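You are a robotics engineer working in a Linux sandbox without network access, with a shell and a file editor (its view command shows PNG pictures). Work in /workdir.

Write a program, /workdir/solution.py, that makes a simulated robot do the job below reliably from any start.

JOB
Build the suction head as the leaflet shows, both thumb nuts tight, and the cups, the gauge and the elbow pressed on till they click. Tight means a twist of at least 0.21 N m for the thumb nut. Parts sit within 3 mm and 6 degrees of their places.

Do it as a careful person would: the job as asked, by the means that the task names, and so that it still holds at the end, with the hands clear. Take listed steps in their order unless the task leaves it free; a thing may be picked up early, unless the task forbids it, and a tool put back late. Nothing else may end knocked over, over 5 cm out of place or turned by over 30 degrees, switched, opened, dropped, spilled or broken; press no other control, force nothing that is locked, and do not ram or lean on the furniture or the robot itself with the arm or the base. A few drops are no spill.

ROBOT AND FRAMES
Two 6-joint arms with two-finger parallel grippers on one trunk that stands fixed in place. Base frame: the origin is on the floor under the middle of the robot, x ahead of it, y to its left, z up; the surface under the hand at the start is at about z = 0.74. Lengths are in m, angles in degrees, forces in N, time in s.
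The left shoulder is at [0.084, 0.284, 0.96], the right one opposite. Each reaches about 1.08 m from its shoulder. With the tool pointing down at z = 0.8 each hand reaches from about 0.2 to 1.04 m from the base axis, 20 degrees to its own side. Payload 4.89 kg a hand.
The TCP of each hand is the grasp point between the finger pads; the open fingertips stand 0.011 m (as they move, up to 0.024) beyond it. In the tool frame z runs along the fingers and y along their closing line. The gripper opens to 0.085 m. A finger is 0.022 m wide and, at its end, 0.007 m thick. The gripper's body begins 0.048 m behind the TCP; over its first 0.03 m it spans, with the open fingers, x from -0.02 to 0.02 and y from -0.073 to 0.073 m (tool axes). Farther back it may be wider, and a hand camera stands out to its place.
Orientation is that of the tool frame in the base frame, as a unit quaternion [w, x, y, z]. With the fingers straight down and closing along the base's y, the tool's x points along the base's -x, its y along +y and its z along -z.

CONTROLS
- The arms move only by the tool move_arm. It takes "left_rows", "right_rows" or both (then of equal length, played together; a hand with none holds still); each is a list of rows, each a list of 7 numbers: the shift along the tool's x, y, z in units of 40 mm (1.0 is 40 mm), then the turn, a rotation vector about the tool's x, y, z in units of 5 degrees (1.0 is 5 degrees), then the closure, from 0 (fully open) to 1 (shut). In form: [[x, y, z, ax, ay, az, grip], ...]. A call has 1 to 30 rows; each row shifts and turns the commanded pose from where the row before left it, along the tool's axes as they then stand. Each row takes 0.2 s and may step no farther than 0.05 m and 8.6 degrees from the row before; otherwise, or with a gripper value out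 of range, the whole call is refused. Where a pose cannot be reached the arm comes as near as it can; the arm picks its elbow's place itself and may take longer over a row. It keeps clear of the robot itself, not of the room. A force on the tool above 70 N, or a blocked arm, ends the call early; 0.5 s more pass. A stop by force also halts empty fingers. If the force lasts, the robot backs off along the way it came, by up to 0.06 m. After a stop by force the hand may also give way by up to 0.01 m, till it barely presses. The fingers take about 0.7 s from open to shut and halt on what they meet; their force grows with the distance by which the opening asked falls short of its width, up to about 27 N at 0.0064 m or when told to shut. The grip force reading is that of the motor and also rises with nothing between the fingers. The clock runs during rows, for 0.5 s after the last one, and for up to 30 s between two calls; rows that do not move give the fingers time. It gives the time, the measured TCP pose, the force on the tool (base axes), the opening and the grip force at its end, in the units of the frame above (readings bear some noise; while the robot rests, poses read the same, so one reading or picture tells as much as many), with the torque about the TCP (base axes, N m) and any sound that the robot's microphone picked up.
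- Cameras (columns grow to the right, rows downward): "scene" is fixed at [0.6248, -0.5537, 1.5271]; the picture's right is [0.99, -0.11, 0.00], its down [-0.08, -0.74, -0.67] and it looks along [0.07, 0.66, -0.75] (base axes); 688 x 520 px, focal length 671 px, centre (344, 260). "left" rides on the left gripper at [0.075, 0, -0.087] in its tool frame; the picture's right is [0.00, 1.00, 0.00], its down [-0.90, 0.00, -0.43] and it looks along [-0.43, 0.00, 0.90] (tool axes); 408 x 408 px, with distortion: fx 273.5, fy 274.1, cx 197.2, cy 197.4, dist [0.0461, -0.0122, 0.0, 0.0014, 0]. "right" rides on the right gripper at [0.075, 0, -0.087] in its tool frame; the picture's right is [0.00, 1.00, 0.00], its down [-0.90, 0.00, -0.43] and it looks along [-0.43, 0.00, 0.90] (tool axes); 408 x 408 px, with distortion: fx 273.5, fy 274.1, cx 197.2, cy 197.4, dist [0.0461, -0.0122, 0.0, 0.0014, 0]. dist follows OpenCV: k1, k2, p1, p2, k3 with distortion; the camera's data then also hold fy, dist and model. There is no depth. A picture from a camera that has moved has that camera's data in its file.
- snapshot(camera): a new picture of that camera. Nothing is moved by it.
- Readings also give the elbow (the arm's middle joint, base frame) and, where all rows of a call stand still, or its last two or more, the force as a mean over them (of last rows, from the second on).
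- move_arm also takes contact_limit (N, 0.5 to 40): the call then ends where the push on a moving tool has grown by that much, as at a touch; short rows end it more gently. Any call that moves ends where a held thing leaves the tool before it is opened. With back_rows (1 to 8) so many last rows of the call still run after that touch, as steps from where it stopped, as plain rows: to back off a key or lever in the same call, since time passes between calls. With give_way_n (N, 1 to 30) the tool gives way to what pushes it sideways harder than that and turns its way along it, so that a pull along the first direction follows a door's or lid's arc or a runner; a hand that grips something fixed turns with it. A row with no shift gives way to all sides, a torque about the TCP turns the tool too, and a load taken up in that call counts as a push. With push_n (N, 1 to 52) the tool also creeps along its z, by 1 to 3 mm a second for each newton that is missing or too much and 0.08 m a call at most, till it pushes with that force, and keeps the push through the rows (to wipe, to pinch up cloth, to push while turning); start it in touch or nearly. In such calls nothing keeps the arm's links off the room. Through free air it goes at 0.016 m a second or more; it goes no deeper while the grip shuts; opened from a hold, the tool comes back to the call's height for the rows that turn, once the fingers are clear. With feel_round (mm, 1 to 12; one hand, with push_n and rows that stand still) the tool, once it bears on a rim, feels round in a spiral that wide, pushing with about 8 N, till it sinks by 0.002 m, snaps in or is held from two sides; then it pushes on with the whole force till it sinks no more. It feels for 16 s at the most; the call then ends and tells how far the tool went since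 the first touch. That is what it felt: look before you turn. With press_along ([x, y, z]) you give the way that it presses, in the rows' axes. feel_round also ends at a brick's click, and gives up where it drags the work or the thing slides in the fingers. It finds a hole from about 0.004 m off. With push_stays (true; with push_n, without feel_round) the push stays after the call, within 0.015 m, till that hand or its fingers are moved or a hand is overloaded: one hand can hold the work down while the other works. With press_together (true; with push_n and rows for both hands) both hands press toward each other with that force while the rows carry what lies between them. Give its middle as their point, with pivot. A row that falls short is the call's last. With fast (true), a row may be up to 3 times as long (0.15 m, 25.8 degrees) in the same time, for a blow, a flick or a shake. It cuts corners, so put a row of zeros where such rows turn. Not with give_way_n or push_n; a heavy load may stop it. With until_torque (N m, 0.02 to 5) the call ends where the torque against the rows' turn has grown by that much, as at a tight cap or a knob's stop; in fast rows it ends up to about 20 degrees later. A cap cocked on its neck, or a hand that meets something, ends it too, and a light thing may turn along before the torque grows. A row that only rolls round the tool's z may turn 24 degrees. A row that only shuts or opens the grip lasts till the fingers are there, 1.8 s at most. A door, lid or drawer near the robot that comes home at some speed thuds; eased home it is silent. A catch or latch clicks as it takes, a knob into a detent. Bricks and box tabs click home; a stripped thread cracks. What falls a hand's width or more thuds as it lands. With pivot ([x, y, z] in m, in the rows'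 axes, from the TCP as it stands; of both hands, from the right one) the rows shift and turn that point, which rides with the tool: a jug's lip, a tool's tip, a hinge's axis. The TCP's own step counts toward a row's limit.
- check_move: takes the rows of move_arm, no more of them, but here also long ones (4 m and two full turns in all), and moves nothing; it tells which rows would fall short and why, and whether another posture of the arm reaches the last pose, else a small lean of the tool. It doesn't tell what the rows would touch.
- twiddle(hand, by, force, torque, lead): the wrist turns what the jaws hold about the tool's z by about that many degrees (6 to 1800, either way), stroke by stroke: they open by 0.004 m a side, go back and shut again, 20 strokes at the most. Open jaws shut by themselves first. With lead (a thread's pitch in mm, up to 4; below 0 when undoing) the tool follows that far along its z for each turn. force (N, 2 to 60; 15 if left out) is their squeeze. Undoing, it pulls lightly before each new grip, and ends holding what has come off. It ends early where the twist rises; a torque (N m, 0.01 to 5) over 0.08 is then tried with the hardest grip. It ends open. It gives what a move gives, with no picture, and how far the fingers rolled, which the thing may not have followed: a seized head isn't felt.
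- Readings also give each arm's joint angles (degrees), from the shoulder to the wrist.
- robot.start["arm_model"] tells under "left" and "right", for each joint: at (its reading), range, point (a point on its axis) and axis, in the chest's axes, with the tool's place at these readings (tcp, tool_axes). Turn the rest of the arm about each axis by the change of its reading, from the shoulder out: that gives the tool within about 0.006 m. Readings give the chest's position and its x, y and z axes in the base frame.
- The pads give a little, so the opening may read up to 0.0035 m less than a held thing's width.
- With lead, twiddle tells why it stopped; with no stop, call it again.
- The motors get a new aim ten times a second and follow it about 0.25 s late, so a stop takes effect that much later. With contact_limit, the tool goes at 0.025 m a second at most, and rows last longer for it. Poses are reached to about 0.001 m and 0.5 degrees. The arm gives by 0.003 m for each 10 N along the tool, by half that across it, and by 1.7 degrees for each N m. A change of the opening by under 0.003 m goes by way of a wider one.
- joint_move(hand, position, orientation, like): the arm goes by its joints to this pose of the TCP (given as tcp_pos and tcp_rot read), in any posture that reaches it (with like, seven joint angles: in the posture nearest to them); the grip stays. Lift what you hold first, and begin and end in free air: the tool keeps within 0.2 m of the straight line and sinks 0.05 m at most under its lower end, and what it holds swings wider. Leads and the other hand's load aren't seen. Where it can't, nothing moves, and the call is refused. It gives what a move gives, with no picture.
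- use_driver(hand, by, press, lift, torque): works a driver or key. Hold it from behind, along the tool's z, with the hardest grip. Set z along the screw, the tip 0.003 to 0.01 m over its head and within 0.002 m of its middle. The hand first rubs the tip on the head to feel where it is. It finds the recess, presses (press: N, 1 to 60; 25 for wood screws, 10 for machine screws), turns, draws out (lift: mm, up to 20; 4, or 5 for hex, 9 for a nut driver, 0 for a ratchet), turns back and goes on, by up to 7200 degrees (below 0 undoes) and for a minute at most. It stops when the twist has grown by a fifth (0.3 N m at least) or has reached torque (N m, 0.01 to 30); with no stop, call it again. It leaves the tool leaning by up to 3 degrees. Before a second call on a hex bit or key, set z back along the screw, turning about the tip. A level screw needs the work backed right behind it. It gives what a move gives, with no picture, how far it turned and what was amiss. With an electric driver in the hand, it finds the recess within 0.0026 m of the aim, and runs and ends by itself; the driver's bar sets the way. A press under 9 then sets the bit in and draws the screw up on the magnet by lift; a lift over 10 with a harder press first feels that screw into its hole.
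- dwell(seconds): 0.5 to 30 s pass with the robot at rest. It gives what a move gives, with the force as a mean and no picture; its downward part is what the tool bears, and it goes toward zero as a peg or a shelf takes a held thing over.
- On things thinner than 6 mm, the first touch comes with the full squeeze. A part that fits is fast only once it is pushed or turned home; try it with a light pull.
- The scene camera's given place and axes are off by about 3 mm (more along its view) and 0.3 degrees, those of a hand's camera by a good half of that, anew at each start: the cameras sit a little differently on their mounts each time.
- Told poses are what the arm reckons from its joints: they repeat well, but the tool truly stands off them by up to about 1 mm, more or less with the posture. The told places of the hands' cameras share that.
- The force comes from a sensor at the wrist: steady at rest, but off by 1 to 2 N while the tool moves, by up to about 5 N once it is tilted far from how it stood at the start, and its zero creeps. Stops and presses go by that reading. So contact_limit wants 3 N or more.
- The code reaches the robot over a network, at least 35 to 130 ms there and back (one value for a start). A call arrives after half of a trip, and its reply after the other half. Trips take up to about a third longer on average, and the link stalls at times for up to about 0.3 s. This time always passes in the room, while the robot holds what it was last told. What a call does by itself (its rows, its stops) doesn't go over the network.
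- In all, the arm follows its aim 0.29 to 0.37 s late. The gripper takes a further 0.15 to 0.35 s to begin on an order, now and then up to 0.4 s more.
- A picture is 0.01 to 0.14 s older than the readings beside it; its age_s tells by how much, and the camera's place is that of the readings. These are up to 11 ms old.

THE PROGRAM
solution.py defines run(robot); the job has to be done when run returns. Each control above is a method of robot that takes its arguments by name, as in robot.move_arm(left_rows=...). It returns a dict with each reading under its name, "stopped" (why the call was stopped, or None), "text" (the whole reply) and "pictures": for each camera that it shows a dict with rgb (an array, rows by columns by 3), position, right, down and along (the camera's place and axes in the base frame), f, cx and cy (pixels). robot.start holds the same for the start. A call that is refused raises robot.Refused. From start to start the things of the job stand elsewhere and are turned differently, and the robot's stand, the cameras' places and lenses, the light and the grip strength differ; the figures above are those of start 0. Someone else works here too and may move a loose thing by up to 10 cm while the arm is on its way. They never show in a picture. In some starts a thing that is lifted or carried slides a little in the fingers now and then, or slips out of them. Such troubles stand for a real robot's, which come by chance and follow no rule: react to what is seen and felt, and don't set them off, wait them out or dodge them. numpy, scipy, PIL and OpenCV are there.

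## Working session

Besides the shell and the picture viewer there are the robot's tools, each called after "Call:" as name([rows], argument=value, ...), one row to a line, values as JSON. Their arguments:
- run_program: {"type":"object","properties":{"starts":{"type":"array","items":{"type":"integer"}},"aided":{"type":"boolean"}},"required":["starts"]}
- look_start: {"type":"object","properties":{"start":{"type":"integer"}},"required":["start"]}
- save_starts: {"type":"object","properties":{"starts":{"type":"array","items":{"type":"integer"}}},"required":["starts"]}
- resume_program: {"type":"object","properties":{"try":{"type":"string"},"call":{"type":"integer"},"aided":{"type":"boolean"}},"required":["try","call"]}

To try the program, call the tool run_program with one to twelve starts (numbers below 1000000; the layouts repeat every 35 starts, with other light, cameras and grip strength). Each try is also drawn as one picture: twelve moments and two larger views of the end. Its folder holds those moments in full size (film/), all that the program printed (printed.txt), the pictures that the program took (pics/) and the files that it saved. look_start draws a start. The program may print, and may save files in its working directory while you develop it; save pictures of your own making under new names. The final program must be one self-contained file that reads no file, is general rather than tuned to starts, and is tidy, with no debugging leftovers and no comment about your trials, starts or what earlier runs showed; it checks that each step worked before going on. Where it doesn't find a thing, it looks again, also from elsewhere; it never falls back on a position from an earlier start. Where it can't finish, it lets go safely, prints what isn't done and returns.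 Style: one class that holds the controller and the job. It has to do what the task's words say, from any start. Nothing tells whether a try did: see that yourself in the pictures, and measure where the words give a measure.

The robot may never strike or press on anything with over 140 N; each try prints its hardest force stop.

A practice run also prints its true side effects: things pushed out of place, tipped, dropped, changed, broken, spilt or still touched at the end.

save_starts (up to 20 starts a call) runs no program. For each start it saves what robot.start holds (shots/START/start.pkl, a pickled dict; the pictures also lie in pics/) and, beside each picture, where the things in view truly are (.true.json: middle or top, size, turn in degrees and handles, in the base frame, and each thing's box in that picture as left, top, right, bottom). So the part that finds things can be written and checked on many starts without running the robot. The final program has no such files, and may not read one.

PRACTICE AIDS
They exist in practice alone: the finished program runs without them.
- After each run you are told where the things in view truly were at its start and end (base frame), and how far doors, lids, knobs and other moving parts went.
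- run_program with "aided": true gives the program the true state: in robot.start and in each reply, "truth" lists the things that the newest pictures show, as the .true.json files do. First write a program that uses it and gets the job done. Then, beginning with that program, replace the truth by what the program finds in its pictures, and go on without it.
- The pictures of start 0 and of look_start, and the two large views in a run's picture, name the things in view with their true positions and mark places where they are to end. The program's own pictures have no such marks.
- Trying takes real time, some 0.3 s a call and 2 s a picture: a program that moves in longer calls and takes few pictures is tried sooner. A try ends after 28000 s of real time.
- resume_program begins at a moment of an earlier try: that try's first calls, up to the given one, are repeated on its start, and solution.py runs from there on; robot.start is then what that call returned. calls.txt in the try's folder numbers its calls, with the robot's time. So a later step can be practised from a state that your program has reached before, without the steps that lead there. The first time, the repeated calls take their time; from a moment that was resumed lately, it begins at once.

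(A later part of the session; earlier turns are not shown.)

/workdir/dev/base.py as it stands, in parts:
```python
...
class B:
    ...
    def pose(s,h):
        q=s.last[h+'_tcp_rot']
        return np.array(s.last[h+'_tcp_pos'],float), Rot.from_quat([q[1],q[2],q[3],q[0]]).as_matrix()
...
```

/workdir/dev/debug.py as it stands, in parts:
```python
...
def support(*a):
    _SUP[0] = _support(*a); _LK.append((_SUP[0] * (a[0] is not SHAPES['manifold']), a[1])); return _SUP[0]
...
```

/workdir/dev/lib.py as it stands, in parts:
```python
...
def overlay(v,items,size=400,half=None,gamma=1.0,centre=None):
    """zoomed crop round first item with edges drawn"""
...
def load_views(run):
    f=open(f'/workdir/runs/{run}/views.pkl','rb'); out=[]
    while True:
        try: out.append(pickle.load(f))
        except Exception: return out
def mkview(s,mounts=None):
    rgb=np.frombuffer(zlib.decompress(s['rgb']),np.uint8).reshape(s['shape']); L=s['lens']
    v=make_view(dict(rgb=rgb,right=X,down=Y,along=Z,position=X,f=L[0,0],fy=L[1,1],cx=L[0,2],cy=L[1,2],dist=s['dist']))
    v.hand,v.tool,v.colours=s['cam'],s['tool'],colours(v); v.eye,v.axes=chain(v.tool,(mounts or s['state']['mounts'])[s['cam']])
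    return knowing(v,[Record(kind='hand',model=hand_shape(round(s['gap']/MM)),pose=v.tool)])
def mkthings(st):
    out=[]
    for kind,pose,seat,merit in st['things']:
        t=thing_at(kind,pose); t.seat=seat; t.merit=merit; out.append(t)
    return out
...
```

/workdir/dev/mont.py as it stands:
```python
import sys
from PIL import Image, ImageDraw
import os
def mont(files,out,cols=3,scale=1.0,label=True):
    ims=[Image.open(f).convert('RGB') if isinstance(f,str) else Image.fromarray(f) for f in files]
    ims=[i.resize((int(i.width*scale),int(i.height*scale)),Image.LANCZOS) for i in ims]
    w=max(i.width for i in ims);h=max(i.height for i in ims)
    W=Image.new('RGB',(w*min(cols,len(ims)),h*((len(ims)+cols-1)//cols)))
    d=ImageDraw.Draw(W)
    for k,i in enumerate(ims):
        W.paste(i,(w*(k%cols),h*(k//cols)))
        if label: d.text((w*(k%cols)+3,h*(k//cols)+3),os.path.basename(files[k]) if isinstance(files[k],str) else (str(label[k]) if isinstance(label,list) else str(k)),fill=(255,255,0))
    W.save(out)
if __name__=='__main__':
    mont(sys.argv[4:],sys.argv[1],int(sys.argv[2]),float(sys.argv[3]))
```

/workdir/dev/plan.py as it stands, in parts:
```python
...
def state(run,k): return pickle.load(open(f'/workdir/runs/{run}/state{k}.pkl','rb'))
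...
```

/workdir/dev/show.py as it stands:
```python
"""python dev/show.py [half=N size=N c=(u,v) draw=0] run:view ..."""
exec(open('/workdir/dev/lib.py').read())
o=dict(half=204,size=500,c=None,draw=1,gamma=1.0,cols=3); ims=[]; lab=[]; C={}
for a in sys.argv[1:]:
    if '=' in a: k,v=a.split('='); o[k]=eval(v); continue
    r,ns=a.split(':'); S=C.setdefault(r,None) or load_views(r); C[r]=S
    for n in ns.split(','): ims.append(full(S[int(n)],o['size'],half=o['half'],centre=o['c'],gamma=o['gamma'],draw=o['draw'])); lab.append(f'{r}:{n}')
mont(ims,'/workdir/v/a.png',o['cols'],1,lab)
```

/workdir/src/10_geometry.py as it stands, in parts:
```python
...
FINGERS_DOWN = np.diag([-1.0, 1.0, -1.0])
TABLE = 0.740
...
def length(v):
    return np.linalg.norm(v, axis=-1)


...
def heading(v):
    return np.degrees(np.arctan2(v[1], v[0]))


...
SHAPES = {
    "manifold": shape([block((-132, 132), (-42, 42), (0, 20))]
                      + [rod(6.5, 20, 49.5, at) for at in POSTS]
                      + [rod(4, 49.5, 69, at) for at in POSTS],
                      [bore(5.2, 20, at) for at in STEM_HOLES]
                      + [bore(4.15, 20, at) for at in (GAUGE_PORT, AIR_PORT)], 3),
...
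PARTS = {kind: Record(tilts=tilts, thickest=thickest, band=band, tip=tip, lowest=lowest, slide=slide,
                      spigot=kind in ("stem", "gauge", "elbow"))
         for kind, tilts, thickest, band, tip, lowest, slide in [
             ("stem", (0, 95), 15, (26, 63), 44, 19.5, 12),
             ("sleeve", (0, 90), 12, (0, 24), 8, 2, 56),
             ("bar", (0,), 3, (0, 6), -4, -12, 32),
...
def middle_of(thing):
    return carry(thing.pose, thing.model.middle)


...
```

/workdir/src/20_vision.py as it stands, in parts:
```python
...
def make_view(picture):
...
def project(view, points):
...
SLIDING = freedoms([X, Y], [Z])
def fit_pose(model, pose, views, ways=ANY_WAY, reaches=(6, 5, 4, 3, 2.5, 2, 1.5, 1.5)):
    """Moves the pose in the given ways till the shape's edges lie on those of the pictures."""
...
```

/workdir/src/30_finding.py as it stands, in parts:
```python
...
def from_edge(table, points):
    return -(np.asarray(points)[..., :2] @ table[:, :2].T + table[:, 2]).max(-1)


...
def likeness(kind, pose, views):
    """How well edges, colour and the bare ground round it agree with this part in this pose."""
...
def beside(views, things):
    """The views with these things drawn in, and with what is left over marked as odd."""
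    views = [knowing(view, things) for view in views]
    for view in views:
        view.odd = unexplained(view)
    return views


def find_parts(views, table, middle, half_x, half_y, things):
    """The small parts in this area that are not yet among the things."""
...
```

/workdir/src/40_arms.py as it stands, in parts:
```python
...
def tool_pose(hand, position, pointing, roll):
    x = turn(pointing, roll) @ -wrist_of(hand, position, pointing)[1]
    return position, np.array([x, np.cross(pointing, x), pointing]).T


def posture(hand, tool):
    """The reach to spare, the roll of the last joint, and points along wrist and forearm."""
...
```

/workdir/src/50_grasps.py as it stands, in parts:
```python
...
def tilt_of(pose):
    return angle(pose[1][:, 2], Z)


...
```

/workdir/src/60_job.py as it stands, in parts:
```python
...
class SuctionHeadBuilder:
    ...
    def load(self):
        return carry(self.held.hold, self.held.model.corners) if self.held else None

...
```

View /workdir/runs/018_start39/film.png

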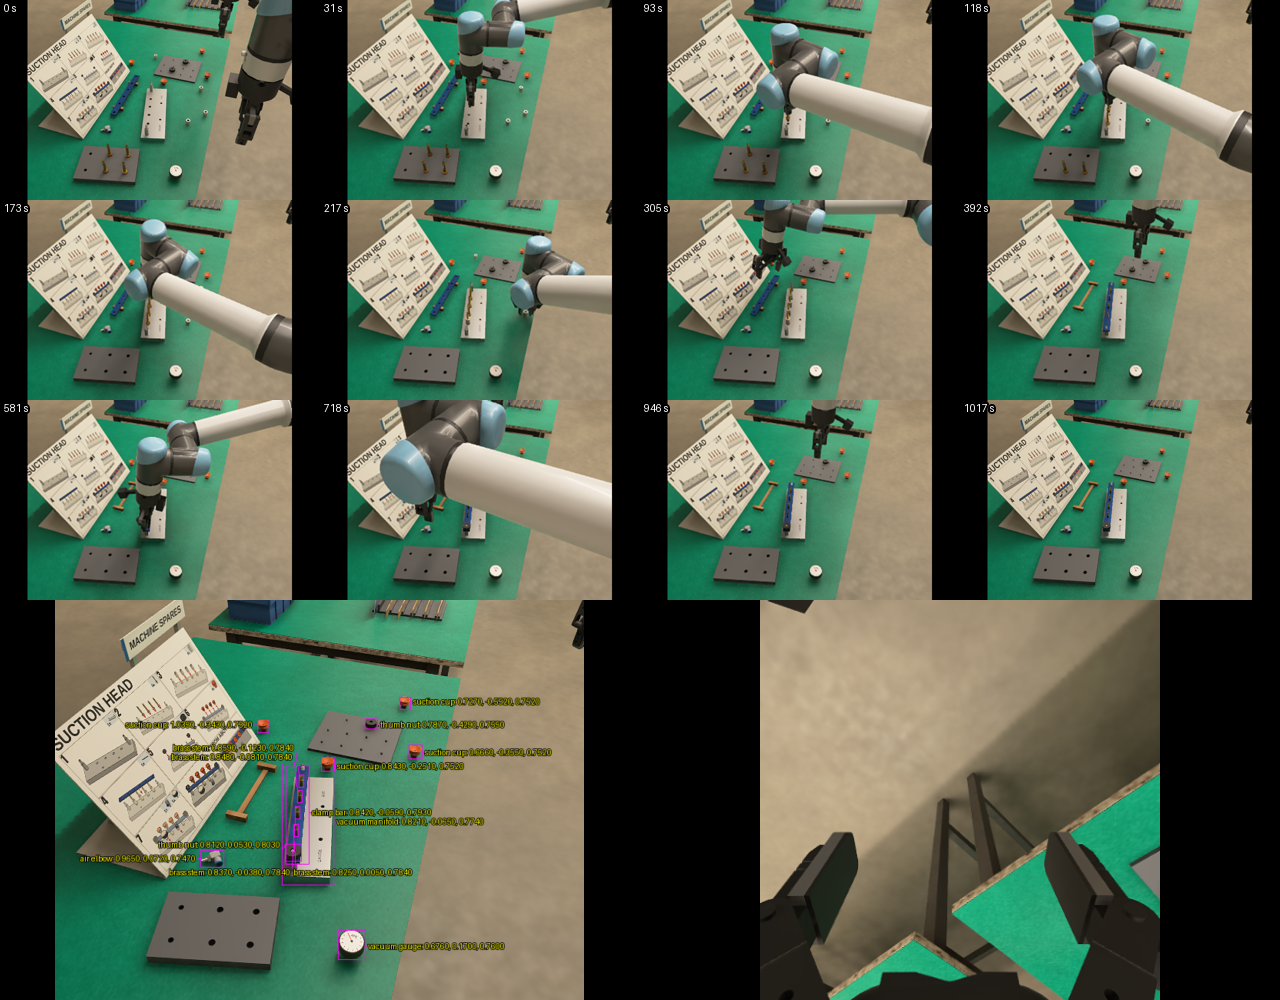

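```bash
cd /workdir && OMP_NUM_THREADS=1 python - <<'E'
exec(open('/workdir/dev/lib.py').read())
for k in range(35):
    s=pickle.load(open(f'shots/{k}/start.pkl','rb')); p=s['pictures']['scene']
    print(k,np.round(p['position'],2),np.round(p['along'],2),end=' | ' if k%2==0 else '\n')
print()
for h,p in (('left',(0.84,0.57,1.01)),('left',(0.8,0.5,0.99)),('left',(0.6,0.57,1.01)),('left',(0.76,0.57,1.01))):
    print(p,posture(h,(np.array(p),FINGERS_DOWN)).links.round(2).tolist())
E
OMP_NUM_THREADS=1 python dev/show.py size=420 draw=0 018_start39:74,82,108,84 018_start44:52,50
```

```text
0 [ 0.62 -0.55  1.53] [ 0.07  0.66 -0.75] | 1 [0.6  0.61 1.62] [ 0.19 -0.55 -0.81]
2 [ 0.21 -0.92  1.58] [ 0.43  0.69 -0.58] | 3 [0.18 0.7  1.37] [ 0.52 -0.68 -0.51]
4 [ 0.52 -0.83  1.48] [ 0.21  0.67 -0.71] | 5 [ 0.08 -1.03  1.55] [ 0.42  0.71 -0.57]
6 [0.49 0.13 1.83] [ 0.23 -0.16 -0.96] | 7 [ 0.39 -0.7   1.84] [ 0.3   0.53 -0.79]
8 [0.58 0.7  1.55] [ 0.31 -0.58 -0.76] | 9 [0.53 0.51 1.93] [ 0.18 -0.53 -0.83]
10 [0.82 0.56 1.66] [ 0.04 -0.49 -0.87] | 11 [ 0.41 -0.05  1.8 ] [ 0.2  -0.   -0.98]
12 [ 0.28 -0.99  1.52] [ 0.33  0.75 -0.58] | 13 [ 0.31 -0.09  1.82] [ 0.38 -0.02 -0.92]
14 [ 0.5  -0.07  1.85] [ 0.14 -0.05 -0.99] | 15 [ 0.04 -0.67  1.39] [ 0.62  0.54 -0.58]
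16 [ 0.52 -0.91  1.37] [ 0.26  0.75 -0.61] | 17 [ 0.5  -0.64  1.59] [ 0.27  0.56 -0.78]
18 [0.4  0.44 1.62] [ 0.4  -0.5  -0.76] | 19 [ 0.52 -0.7   1.37] [ 0.16  0.79 -0.59]
20 [ 0.54 -0.72  1.54] [ 0.12  0.65 -0.75] | 21 [ 0.45 -0.09  1.83] [ 0.22  0.15 -0.96]
22 [ 0.53 -0.55  1.61] [ 0.28  0.5  -0.82] | 23 [ 0.06 -0.67  1.12] [ 0.79  0.54 -0.3 ]
24 [0.44 0.08 1.8 ] [ 0.17 -0.08 -0.98] | 25 [ 0.29 -0.74  1.39] [ 0.35  0.73 -0.59]
26 [ 0.53 -0.15  1.82] [ 0.13 -0.04 -0.99] | 27 [0.36 0.09 1.77] [ 0.36 -0.12 -0.93]
28 [ 0.49 -0.67  1.6 ] [ 0.32  0.49 -0.81] | 29 [ 0.51 -0.06  1.82] [ 0.18  0.   -0.98]
30 [ 0.43 -0.28  1.8 ] [ 0.29  0.2  -0.94] | 31 [0.32 0.69 1.51] [ 0.39 -0.61 -0.69]
32 [ 0.6  -0.68  1.4 ] [ 0.07  0.76 -0.65] | 33 [ 0.53 -0.68  1.51] [ 0.25  0.59 -0.77]
34 [0.54 0.03 1.78] [ 0.17 -0.14 -0.98] | 
(0.84, 0.57, 1.01) [[0.84, 0.57, 1.25], [0.75, 0.53, 1.25], [0.72, 0.6, 1.25], [0.7, 0.66, 1.25], [0.61, 0.63, 1.26], [0.51, 0.59, 1.26]]
(0.8, 0.5, 0.99) [[0.8, 0.5, 1.23], [0.7, 0.47, 1.23], [0.69, 0.54, 1.23], [0.67, 0.6, 1.23], [0.57, 0.57, 1.25], [0.48, 0.54, 1.27]]
(0.6, 0.57, 1.01) [[0.6, 0.57, 1.25], [0.51, 0.52, 1.25], [0.48, 0.58, 1.25], [0.45, 0.64, 1.25], [0.36, 0.59, 1.28], [0.28, 0.54, 1.32]]
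(0.76, 0.57, 1.01) [[0.76, 0.57, 1.25], [0.67, 0.53, 1.25], [0.64, 0.59, 1.25], [0.62, 0.65, 1.25], [0.53, 0.62, 1.27], [0.43, 0.58, 1.29]]
```

View /workdir/v/a.png

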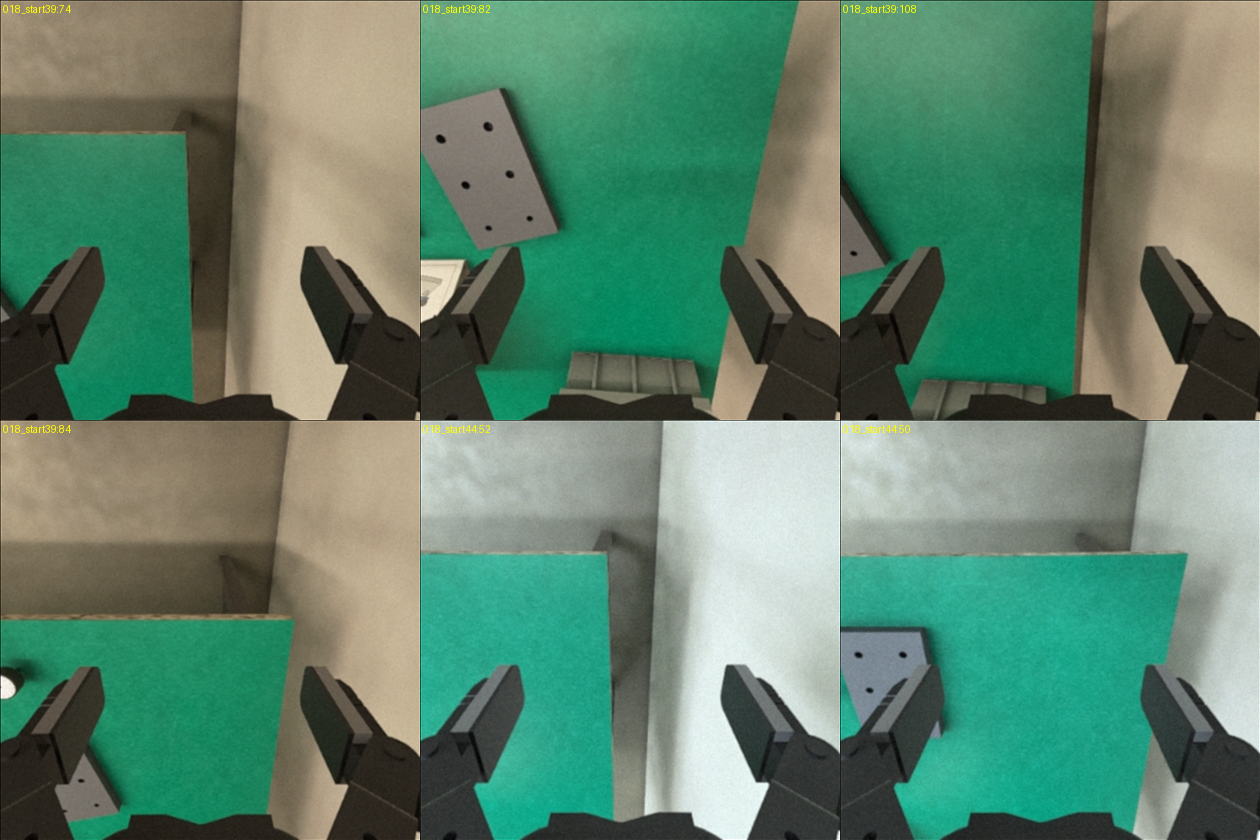

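```bash
cd /workdir && OMP_NUM_THREADS=1 python - <<'E'
exec(open('/workdir/dev/plan.py').read())
for d in sorted(glob.glob('runs/01[68]_*')):
    st=state(d.split('/')[1],1); T=st['table']
    ys=np.arange(-0.9,0.9,0.005); out=[]
    for x in (0.65,0.9):
        ok=ys[from_edge(T,np.c_[0*ys+x,ys])>0]; out.append((ok.min().round(2),ok.max().round(2)) if len(ok) else None)
    xs=np.arange(0.3,1.3,0.005); ok=xs[from_edge(T,np.c_[xs,0*xs])>0]
    L=[t for t in mkthings(st) if t.kind=='leaflet']
    print(d[5:],int(d.split('start')[1])%35,out,'x',ok.min().round(2),ok.max().round(2),L and (L[0].pose[0][:2].round(2),round(heading(L[0].pose[1][:,0]))))
# wall foot line from a picture: floor z=0
for run,n,px in (('018_start39',74,[(233,10),(219,400)]),('018_start44',52,[(234,10),(228,380)])):
    v=mkview(load_views(run)[n])
    for u,w in px:
        r=v.axes@v.rays[w,u]; print(run,'wall foot',(v.eye-r*v.eye[2]/r[2]).round(3))
print(posture('left',tool_pose('left',np.array([0.36,0.52,1.0]),-Z,0)).links.round(2).tolist())
ims=[np.array(pickle.load(open(f'shots/{k}/start.pkl','rb'))['pictures']['left']['rgb'])[::2,::2] for k in range(35)]
mont(ims,'/workdir/v/a.png',7,1,[str(k) for k in range(35)])
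print([np.round(pickle.load(open(f'shots/{k}/start.pkl','rb'))['left_tcp_pos'][1],2) for k in range(35)])
print([np.round(pickle.load(open(f'shots/{k}/start.pkl','rb'))['right_tcp_pos'][1],2) for k in range(35)])
E
```

```text
016_start1 1 [(-0.65, 0.65), (-0.65, 0.65)] x 0.6 1.26 (array([1.04, 0.07]), -96)
016_start14 14 [(-0.75, 0.55), (-0.75, 0.55)] x 0.5 1.26 (array([ 0.98, -0.12]), -108)
016_start2 2 [(-0.6, 0.7), (-0.59, 0.7)] x 0.56 1.19 (array([1.05, 0.05]), -99)
016_start22 22 [(-0.6, 0.7), (-0.6, 0.7)] x 0.6 1.22 (array([1.09, 0.03]), -89)
016_start5 5 [(-0.65, 0.65), (-0.65, 0.65)] x 0.46 1.22 (array([ 0.93, -0.1 ]), -91)
016_start8 8 [None, (-0.55, 0.75)] x 0.66 1.26 (array([1.04, 0.21]), -91)
018_start35 0 [(-0.54, 0.75), (-0.55, 0.75)] x 0.56 1.24 (array([1.02, 0.17]), -84)
018_start38 3 [(-0.6, 0.7), (-0.6, 0.7)] x 0.55 1.23 (array([1.  , 0.08]), -92)
018_start39 4 [(-0.74, 0.55), (-0.75, 0.55)] x 0.6 1.26 (array([ 1.03, -0.08]), -90)
018_start41 6 [(-0.65, 0.65), (-0.65, 0.65)] x 0.5 1.21 (array([ 0.98, -0.02]), -98)
018_start43 8 [None, (-0.55, 0.75)] x 0.66 1.26 (array([1.04, 0.21]), -91)
018_start44 9 [(-0.75, 0.55), (-0.75, 0.55)] x 0.6 1.26 (array([ 1.07, -0.15]), -95)
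018_start45 10 [None, (-0.6, 0.7)] x 0.66 1.17 (array([1.11, 0.14]), -108)
018_start52 17 [(-0.6, 0.7), (-0.6, 0.7)] x 0.5 1.26 (array([0.97, 0.02]), -89)
018_start53 18 [(-0.7, 0.6), (-0.7, 0.6)] x 0.6 1.26 (array([ 1.05, -0.08]), -98)
018_start55 20 [(-0.64, 0.65), (-0.65, 0.65)] x 0.5 1.26 (array([ 0.98, -0.09]), -79)
018_start56 21 [(-0.6, 0.7), (-0.6, 0.7)] x 0.5 1.26 (array([0.97, 0.01]), -92)
018_start59 24 [(-0.54, 0.75), (-0.54, 0.75)] x 0.46 1.24 (array([0.89, 0.19]), -90)
018_start39 wall foot [0.368 0.694 0.   ]
018_start39 wall foot [2.555 0.714 0.   ]
018_start44 wall foot [0.369 0.696 0.   ]
018_start44 wall foot [2.349 0.771 0.   ]
[[0.36, 0.52, 1.24], [0.29, 0.45, 1.24], [0.24, 0.5, 1.24], [0.2, 0.55, 1.24], [0.12, 0.48, 1.27], [0.05, 0.41, 1.29]]
[0.39, 0.21, 0.32, 0.26, 0.2, 0.28, 0.14, 0.21, 0.24, 0.06, 0.27, 0.29, 0.21, 0.22, 0.12, 0.12, 0.14, 0.23, 0.19, 0.25, 0.18, 0.32, 0.26, 0.11, 0.32, 0.32, 0.09, 0.34, 0.05, 0.22, 0.15, 0.14, 0.33, 0.15, 0.09]
[-0.15, -0.27, -0.21, -0.13, -0.28, -0.28, -0.29, -0.24, -0.22, -0.38, -0.15, -0.41, -0.28, -0.33, -0.41, -0.42, -0.42, -0.15, -0.3, -0.17, -0.26, -0.27, -0.28, -0.39, -0.25, -0.28, -0.48, -0.24, -0.48, -0.3, -0.31, -0.29, -0.16, -0.26, -0.39]
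```

View /workdir/v/a.png

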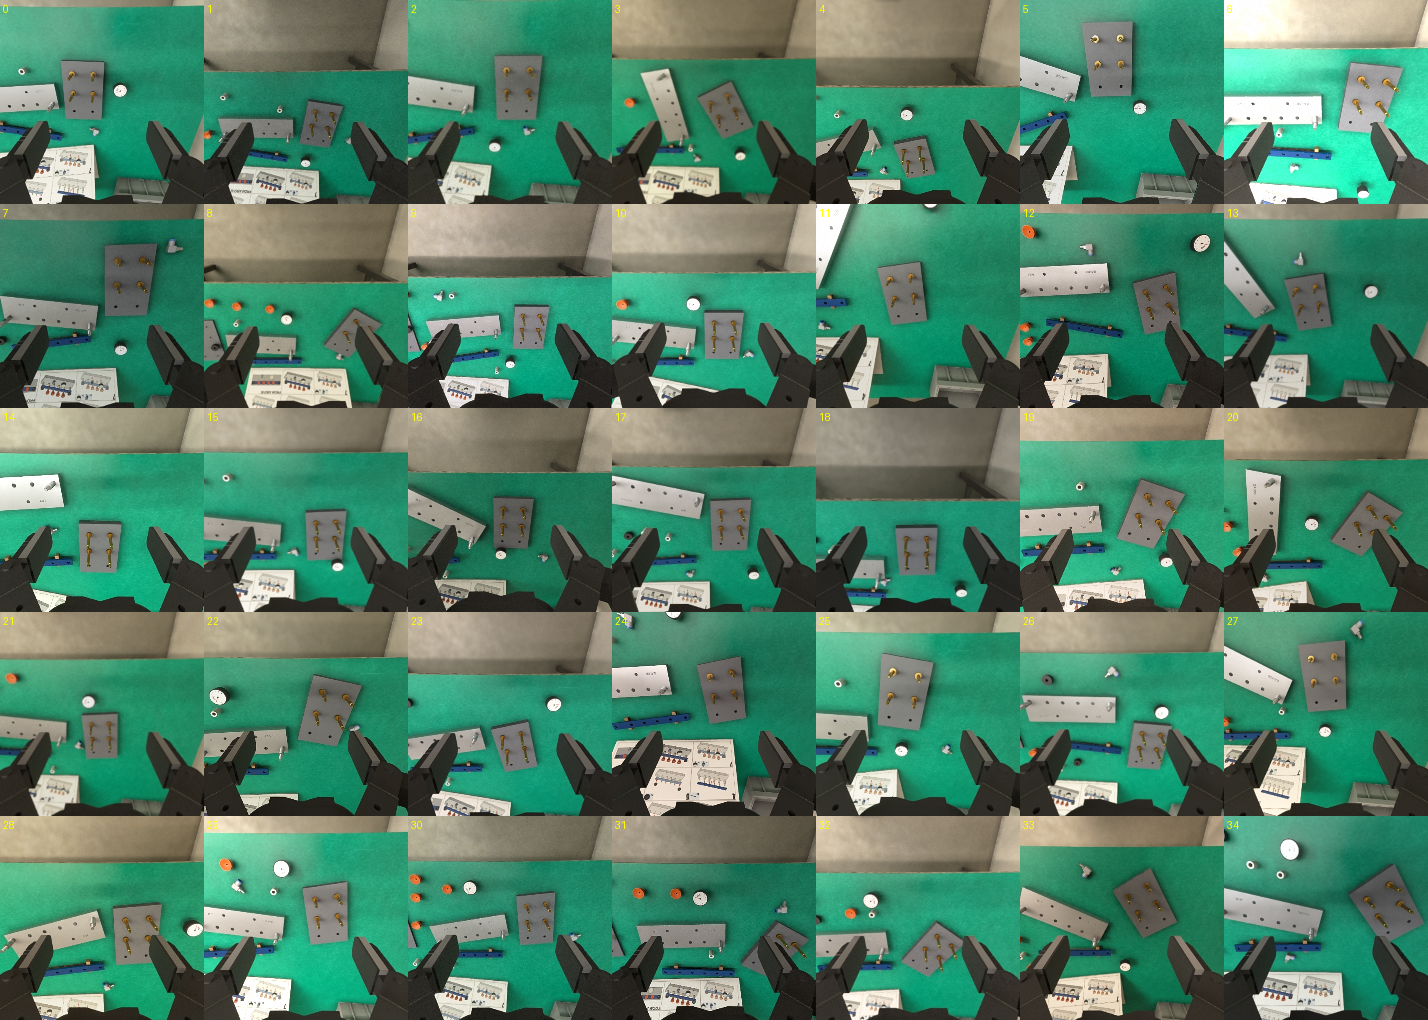

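```bash
cd /workdir && OMP_NUM_THREADS=1 python - <<'E'
exec(open('/workdir/dev/plan.py').read())
ims=[];lab=[]
for k in (5,2,23,3):
    s=pickle.load(open(f'shots/{k}/start.pkl','rb')); v=make_view(s['pictures']['scene']); im=np.ascontiguousarray(v.rgb.astype(np.uint8))
    for x in np.arange(0.5,1.41,0.1):
        for y in np.arange(-0.7,0.71,0.1):
            q=project(v,np.array([x,y,TABLE])).astype(int); cv2.circle(im,tuple(q),2 if abs(x-1)>.01 else 3,(255,0,255) if abs(y)>.01 else (255,255,0),-1)
    ims.append(im); lab.append(str(k))
mont(ims,'/workdir/v/a.png',2,1,lab)
E
```

```text
(no output)
```

View /workdir/v/a.png

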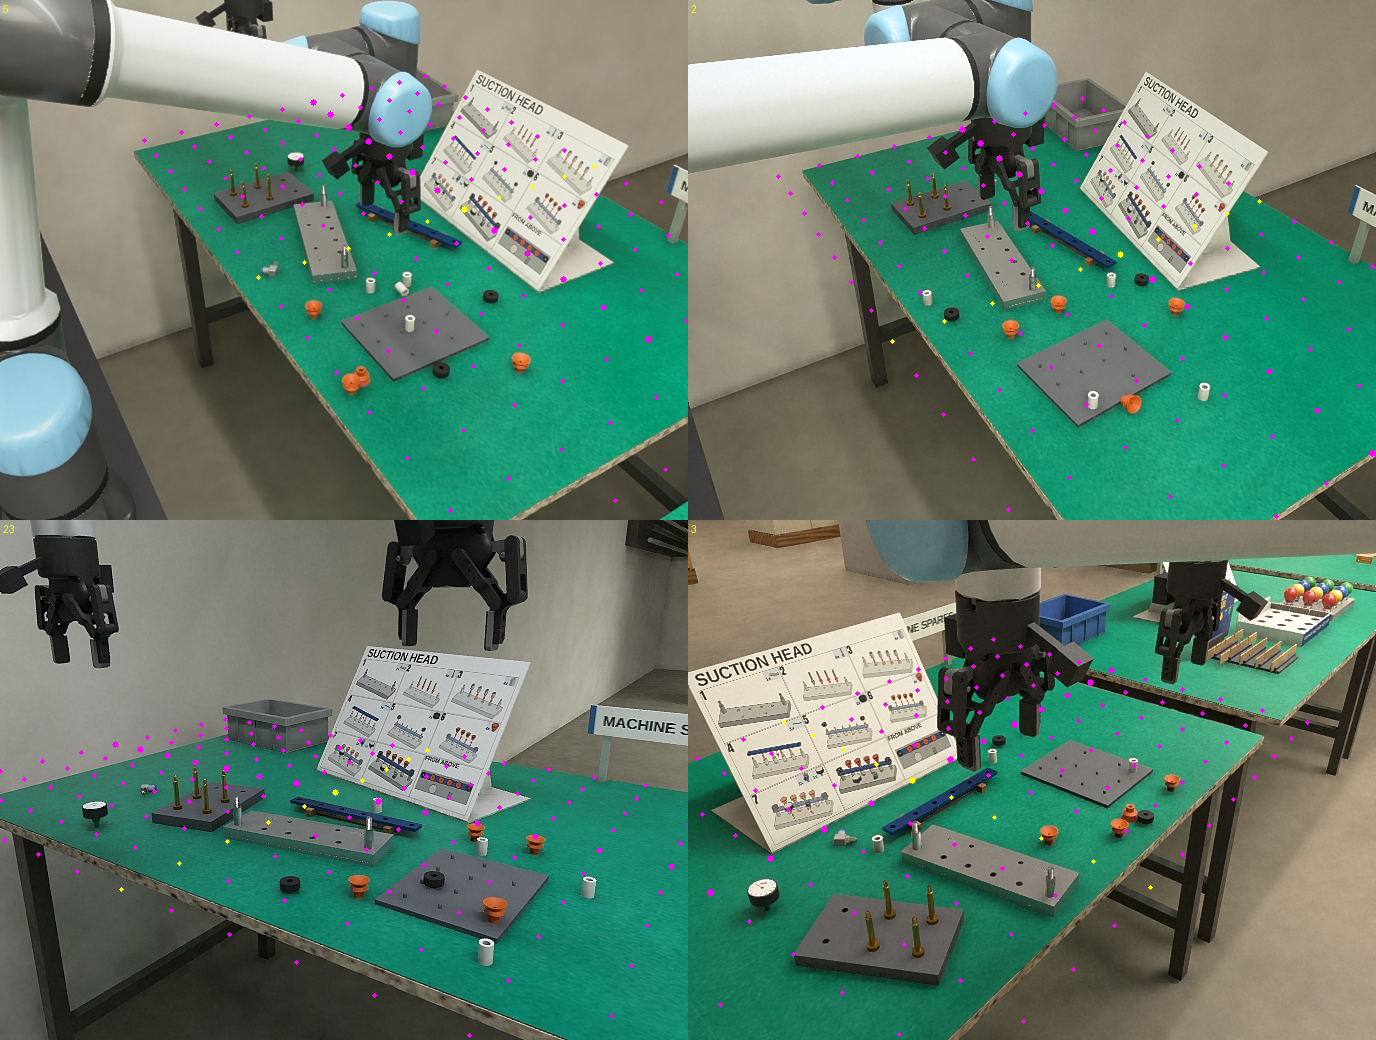

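```bash
cd /workdir && grep -A30 "STEP 3 " runs/018_start59/log.txt | sed -E 's/(sleeve|cup|nut|gauge|elbow|bar):[0-9./]+ //g' | cut -c1-200 | head -14; grep -B8 -A3 "left the tool" runs/018_start59/log.txt | sed -E 's/(sleeve|cup|nut|gauge|elbow|bar):[0-9./]+ //g'| cut -c1-250; echo; grep -A24 "STEP 3 " runs/018_start43/log.txt | sed -E 's/(sleeve|cup|nut|gauge|elbow|bar):[0-9./]+ //g'| cut -c1-170; OMP_NUM_THREADS=1 python dev/show.py size=420 draw=1 half=130 c="(0.649,0.415,0.758)" 018_start59:55,56,70
```

```text
[133 t228 r331] == STEP 3 stem
[137 t232 r338]  examine v57 left None None new: []
[137 t232 r338] TROUBLE v57 pres0.38 RuntimeError: no stem is where it can be taken ['install', 'advance', 'fetch']
[158 t253 r379] SURVEY v69 manifold(1.00 [0.6772 0.0673 0.7745] tilt0)
[158 t253 r379] TROUBLE v69 pres0.38 RuntimeError: no stem is where it can be taken ['install', 'advance', 'fetch']
[179 t290 r468] SURVEY v81 manifold(1.00 [0.6769 0.067  0.7745] tilt0)
[179 t290 r468] TROUBLE v81 pres0.38 RuntimeError: no stem is where it can be taken ['install', 'advance', 'fetch']
[200 t334 r548] SURVEY v93 manifold(1.00 [0.6762 0.0673 0.7745] tilt0)
[200 t334 r548] TROUBLE v93 pres0.38 RuntimeError: no stem is where it can be taken ['install', 'advance', 'fetch']
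[221 t376 r608] SURVEY v105 stem:0.24/109 manifold(1.00 [0.6771 0.0672 0.7745] tilt0)
[226 t408 r629]  examine v107 left None None new: []
[226 t408 r629] TROUBLE v107 pres0.38 RuntimeError: no stem is where it can be taken ['install', 'advance', 'fetch']
[247 t432 r688] SURVEY v119 stem:0.24/104 manifold(1.00 [0.6767 0.067  0.7745] tilt0)
[252 t461 r707]  examine v121 left None None new: []
[305 t558 r817]  examine v149 left None None new: []
[305 t558 r817] TROUBLE v149 pres0.38 RuntimeError: no stem is where it can be taken ['install', 'advance', 'fetch']
[326 t580 r852] SURVEY v161 stem:0.28/111 manifold(1.00 [0.677  0.0672 0.7745] tilt0)
[332 t602 r864]  examine v163 left None None new: []
[332 t602 r864] TROUBLE v163 pres0.38 RuntimeError: no stem is where it can be taken ['install', 'advance', 'fetch']
[353 t623 r911] SURVEY v175 stem:0.23/104 manifold(1.00 [0.6764 0.067  0.7745] tilt0)
[359 t647 r921]  examine v177 left stem(0.25 [0.6435 0.4185 0.7607] tilt107) [ 1.9 -0.1 -3.6] new: []
[359 t647 r922]  move left cost 0.85 lean 16->10 open 0.022 to table
[363 t658 r927] TROUBLE v178 pres0.37 RuntimeError: stopped in row 1 (left hand): the held thing left the tool; the commanded pose is now the measured one ['install', 'advance', 'fetch', 'pick', 'stand', 'follow', 'play']
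[369 t666 r935]  examine v180 left None None new: []
[369 t666 r935] TROUBLE v180 pres0.37 RuntimeError: no stem is where it can be taken ['install', 'advance', 'fetch']
[372 t674 r938] END

[92 t160 r260] == STEP 3 stem
[96 t164 r263]   refit v37 rack [0.44 0.25] 0.04 sup 0.69
[96 t164 r266]  examine v38 left stem(0.51 [0.8122 0.4727 0.783 ] tilt0) [-0.1  0.2  0. ] new: []
[96 t164 r266]  move left cost 0.61 lean 10->10 open 0.022 to seat
[101 t173 r271]   hold v39 d [ 0.02 -0.04 -0.  ] [-0.  0. -0.] sup 0.50 gap 7.4
[101 t173 r271]   picked pres 0.63 [ 0.2 -0.  -0.1]
[103 t177 r273] TROUBLE v40 pres0.63 RuntimeError: the stem slipped out of the fingers ['install', 'advance', 'deliver', 'insert', 'line_up', 'travel', 'follow', 'play']
[124 t195 r320] SURVEY v52 stem:0.45 manifold(1.00 [0.8942 0.0717 0.7745] tilt0)
[126 t217 r329]   refit v52 manifold [-0.61  0.14] 0.15 sup 0.66
[128 t220 r331]   refit v53 manifold [ 0.04 -0.11] 0.01 sup 0.66
[130 t223 r334]   refit v54 manifold [0.03 0.  ] 0.01 sup 0.66
[130 t223 r334]  INSPECT v52+3 stem None None False
[130 t223 r334] TROUBLE v55 pres0.00 RuntimeError: the stem is not on its seat ['install', 'advance']
[137 t233 r340]   refit v56 rack [0.06 0.03] 0.05 sup 0.74
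[137 t233 r345]  examine v57 left stem(0.51 [0.8117 0.4725 0.783 ] tilt0) [-0.3  0.1  0. ] new: []
[137 t233 r346]  move left cost 0.66 lean 10->10 open 0.022 to seat
[142 t242 r351]   hold v58 d [-0.1   0.23  0.02] [0. 0. 0.] sup 0.47 gap 8.2
[142 t242 r351]   picked pres 0.61 [ 0.5 -0.3 -0.4]
[145 t249 r357]   hold v59 d [ 0.09 -0.2   0.51] [-0. -0. -0.] sup 0.54 gap 8.2
[145 t249 r358]   refit v59 manifold [ 0.03 -0.23] 0.04 sup 0.74
[147 t251 r359]   lined [ 0.08 -0.36 16.09] [ 0.12 -0.22 -0.08]
[148 t253 r361]   lowered [ 0.08 -0.16 -1.11] [0.6, 0.0, 0.0] 
[152 t258 r365]   refit v60 manifold [ 0.13 -0.07] -0.11 sup 0.60
[152 t258 r365]  INSPECT v60+1 stem 0.60 [-0.1 -0.1 -0.7] False
[152 t258 r365] == STEP 4 sleeve
```

View /workdir/v/a.png

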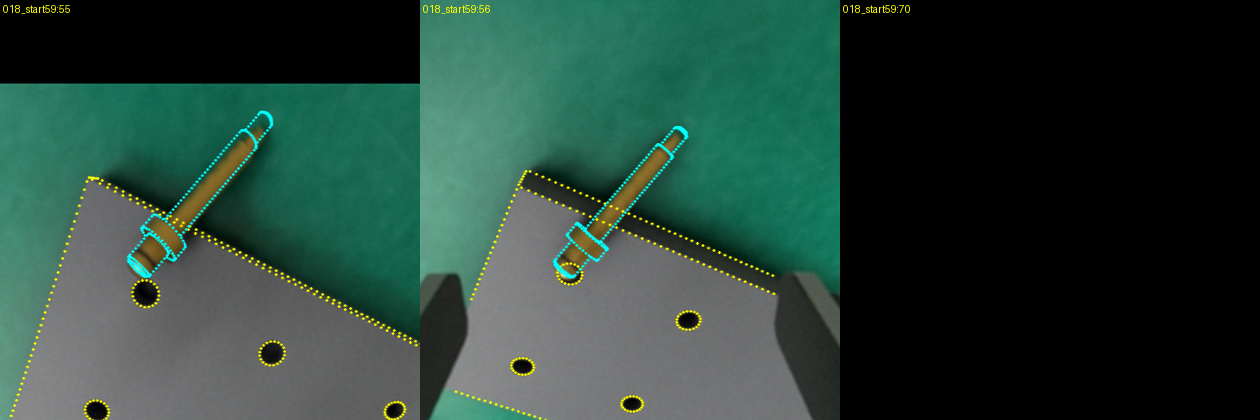

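```bash
cd /workdir && grep -A22 "STEP 12 " runs/018_start53/log.txt | cut -c1-200; echo;  grep -A5 "STEP 16 " runs/018_start53/log.txt | cut -c1-200; echo; grep -A5 "STEP 13 " runs/018_start45/log.txt | cut -c1-200; echo; grep -A60 "STEP 10 " runs/018_start43/log.txt | grep -v refit | cut -c1-200 | head -24
```

```text
[481 t818 r839] == STEP 12 cup
[486 t828 r844]  examine v135 right cup(0.43 [ 1.0426 -0.3822  0.7554] tilt49) [ 6.2 -0.3  3.4] new: []
[486 t828 r845]  move right cost 2.12 lean 39->10 open 0.042 to seat
[491 t834 r849]   hold v136 d [-0.18  0.02  0.15] [ 0. -0. -0.] sup 0.31 gap 26.8
[491 t834 r849]   picked pres 0.28 [-0.1 -0.2  0.2]
[494 t840 r854]   hold v137 d [ 0.24 -0.47 -1.39] [-0. -0. -0.] sup 0.33 gap 26.8
[494 t840 r854]   refit v137 manifold [ 0.45 -0.55] -0.35 sup 0.79
[496 t842 r855]   lined [-0.75  0.8  13.9 ] [-0.12  0.08 -0.11]
[497 t844 r857]   lowered [0.65 0.3  5.2 ] [1.6, 2.1, 2.9] stop
[498 t847 r860]    play {'push_n': 12} went [ 0.4 -0.4 -0.8] F [2.7, 1.2, 10.2] M 0.06  []
[499 t849 r863]    play {'push_n': 25} went [ 1.7 -1.5 -2.1] F [4.7, -2.6, 24.5] M 0.03  []
[503 t854 r869]   refit v138 manifold [-0.39 -0.19] -0.04 sup 0.69
[505 t857 r871]   refit v139 manifold [0.05 0.32] 0.02 sup 0.69
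[507 t860 r873]   refit v140 manifold [ 0.2  -0.02] 0.04 sup 0.71
[507 t860 r873]  INSPECT v138+3 cup None None False
[507 t860 r873] TROUBLE v141 pres0.00 RuntimeError: the cup is not on its seat ['install', 'advance']
[528 t879 r910] SURVEY v153 gauge:0.61 cup:0.55 cup:0.54/67 cup:0.52 sleeve:0.34/90 manifold(1.00 [ 0.8326 -0.0424  0.7745] tilt0)
[534 t898 r917]   refit v154 manifold [ 0.81 -0.22] -0.31 sup 0.63
[534 t898 r918]  examine v155 right cup(0.58 [ 0.8027 -0.0663  0.7711] tilt67) [ 0.1 -0.8  2.1] new: []
[534 t898 r918]  move left cost 2.59 lean 32->35 open 0.042 to table
[541 t912 r925]   hold v156 d [-1.37  0.01  0.86] [-0.  0.  0.] sup 0.70 gap 27.6
[541 t912 r925]   picked pres 0.78 [-1.8  0.6  0.3]
[544 t920 r929]   lowered [ 0.02 -0.01 -0.98] [0.6, 0.2, 0.9] 

[628 t1042 r1013] == STEP 16 elbow
[628 t1042 r1013] TROUBLE v181 pres0.22 RuntimeError: no elbow is where it can be taken ['install', 'advance', 'fetch']
[649 t1062 r1033] SURVEY v193 elbow:0.37/90 manifold(1.00 [ 0.8328 -0.042   0.7745] tilt0)
[654 t1079 r1041]  examine v195 left elbow(0.58 [0.9136 0.0892 0.7471] tilt90) [ 0.1 -0.3  0. ] new: []
[654 t1079 r1044]  move left cost 1.26 lean 0->0 open 0.049 to table
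[659 t1091 r1050]   hold v196 d [-0.05  0.18  0.  ] [-0. -0. -0.] sup 0.52 gap 35.9

[499 t864 r919] == STEP 13 cup
[505 t876 r926]  examine v140 right None None new: []
[505 t876 r926] TROUBLE v140 pres0.42 RuntimeError: no cup is where it can be taken ['install', 'advance', 'fetch']
[526 t896 r973] SURVEY v152 gauge:0.60 cup:0.56 elbow:0.47/90 cup:0.40/81 manifold(1.00 [0.8477 0.0854 0.7745] tilt0)
[531 t922 r983]  examine v154 right cup(0.72 [ 0.7837 -0.3931  0.752 ] tilt0) [0.8 0.4 0. ] new: []
[531 t922 r983]  move right cost 0.54 lean 10->10 open 0.042 to seat

[367 t640 r711] == STEP 10 nut
[372 t650 r718]  examine v115 right nut(0.64 [ 0.8037 -0.3157  0.7475] tilt0) [0.1 0.3 0. ] new: []
[372 t650 r719]  move right cost 0.12 lean 5->5 open 0.042 to seat
[377 t658 r723]   hold v116 d [-0.53 -0.21  0.04] [-0.  0. -0.] sup 0.58 gap 28.1
[377 t658 r723]   picked pres 0.70 [ 0.3 -0.3 -1.2]
[380 t662 r726]   hold v117 d [ 0. -0.  0.] [ 0. -0. -0.] sup 0.60 gap 28.1
[382 t664 r728]   lined [ 0.02 -0.33 17.7 ] [ 0.25  0.01 -0.1 ]
[383 t666 r730]   lowered [-0.08 -0.13  6.6 ] [0.5, 0.3, 0.7] stop
[550 t858 r910] TROUBLE v146 pres0.70 RuntimeError: the hand has no room to turn the nut ['install', 'advance', 'deliver', 'fasten', 'screw_down']
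[554 t863 r913]  INSPECT v146+1 nut 0.68 [-0.1  0.1  1.5] False
[559 t874 r922]   hold v148 d [-0.01 -0.25 -0.  ] [ 0.  0. -0.] sup 0.62 gap 28.1
[559 t874 r922]   picked pres 0.69 [0.3 0.1 0.7]
[561 t876 r926]   lift held down
```

```bash
cd /workdir && OMP_NUM_THREADS=1 python dev/show.py size=330 cols=4 draw=0 018_start53:136,137,138,139,179,180 018_start45:138,139
```

```text
(no output)
```

View /workdir/v/a.png

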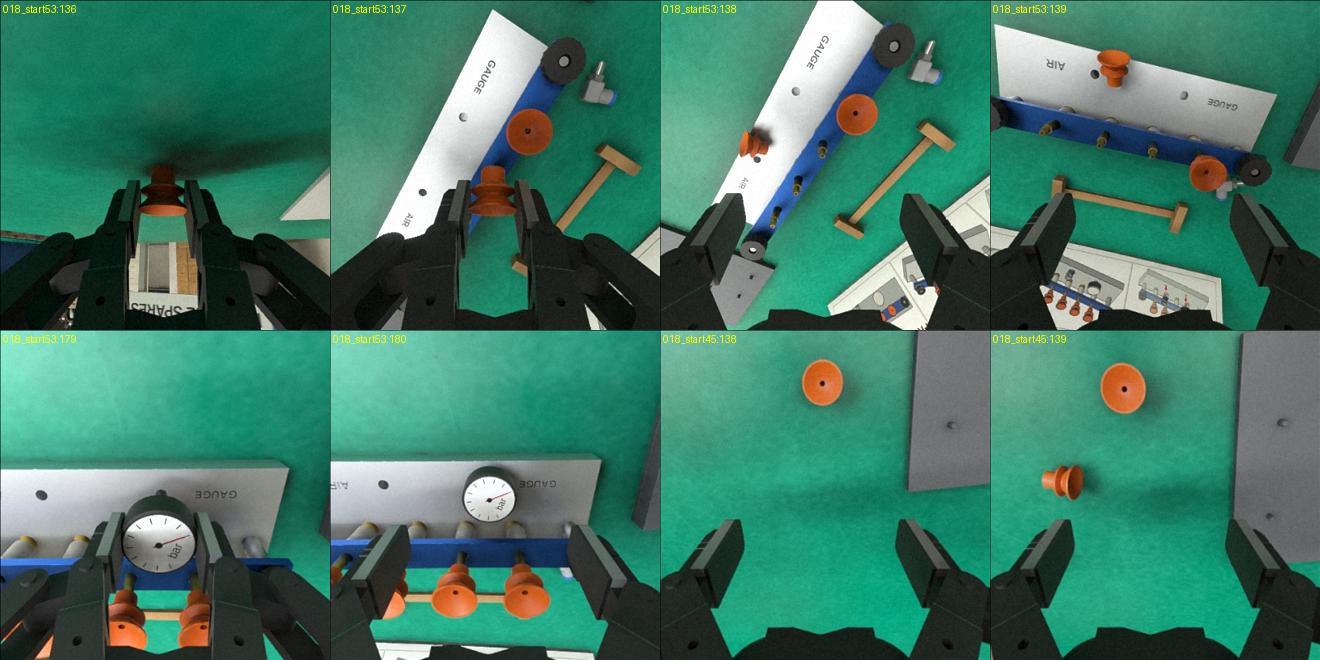

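```bash
cd /workdir && cat > dev/ex.py <<'E'
exec(open('/workdir/dev/plan.py').read())
def desc(t): return t and f"{t.kind}({t.merit:.2f} {np.round(middle_of(t),4)} tilt{tilt_of(t.pose):.0f})"
def setup(run,ns,point):
    S=load_views(run); views=[mkview(S[n]) for n in ns]; st=S[ns[0]]['state']; T=mkthings(st); point=np.array(point)
    known=[t for t in T if t.kind in PARTS and t.kind!='bar' and not t.seat and length(middle_of(t)-point)<0.024]
    return views,[t for t in T if not any(t is k for k in known)],known,st['table']
E
OMP_NUM_THREADS=1 python - <<'E'
exec(open('/workdir/dev/ex.py').read())
p=np.array([1.038,-0.378,0.752]); views,T,known,table=setup('018_start53',[133,134],p)
print([desc(k) for k in known]); print([desc(t) for t in find_parts(views,table,p*[1,1,0],.05,.05,T)])
vs=beside(views,T); m=SHAPES['cup']; up=fit_pose(m,(p-0.012*Z,EYE),vs,SLIDING); print(up[0],likeness('cup',up,vs),support(m,up,vs))
fr=fit_pose(m,up,vs); print(fr[0],tilt_of(fr),likeness('cup',fr,vs))
f=find_parts(views,table,p*[1,1,0],.05,.05,T)[0]
mont([overlay(v,[(m,q)],300,45) for q in (up,f.pose) for v in vs],'v/a.png',4,1,list('abcd'))
print([(v.eye.round(3),v.axes[:,2].round(2)) for v in vs])
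E
```

```text
['cup(0.50 [ 1.0364 -0.3819  0.752 ] tilt0)']
['cup(0.60 [ 1.0372 -0.3795  0.752 ] tilt1)']
[ 1.0371 -0.3795  0.74  ] 0.6784700808279416 0.7398117466442311
[ 1.037  -0.3793  0.7405] 0.7713010962323869 0.6812463734074573
[(array([ 0.945, -0.385,  0.909]), array([ 0.82, -0.03, -0.57])), (array([ 0.911, -0.377,  0.879]), array([ 0.72, -0.04, -0.7 ]))]
```

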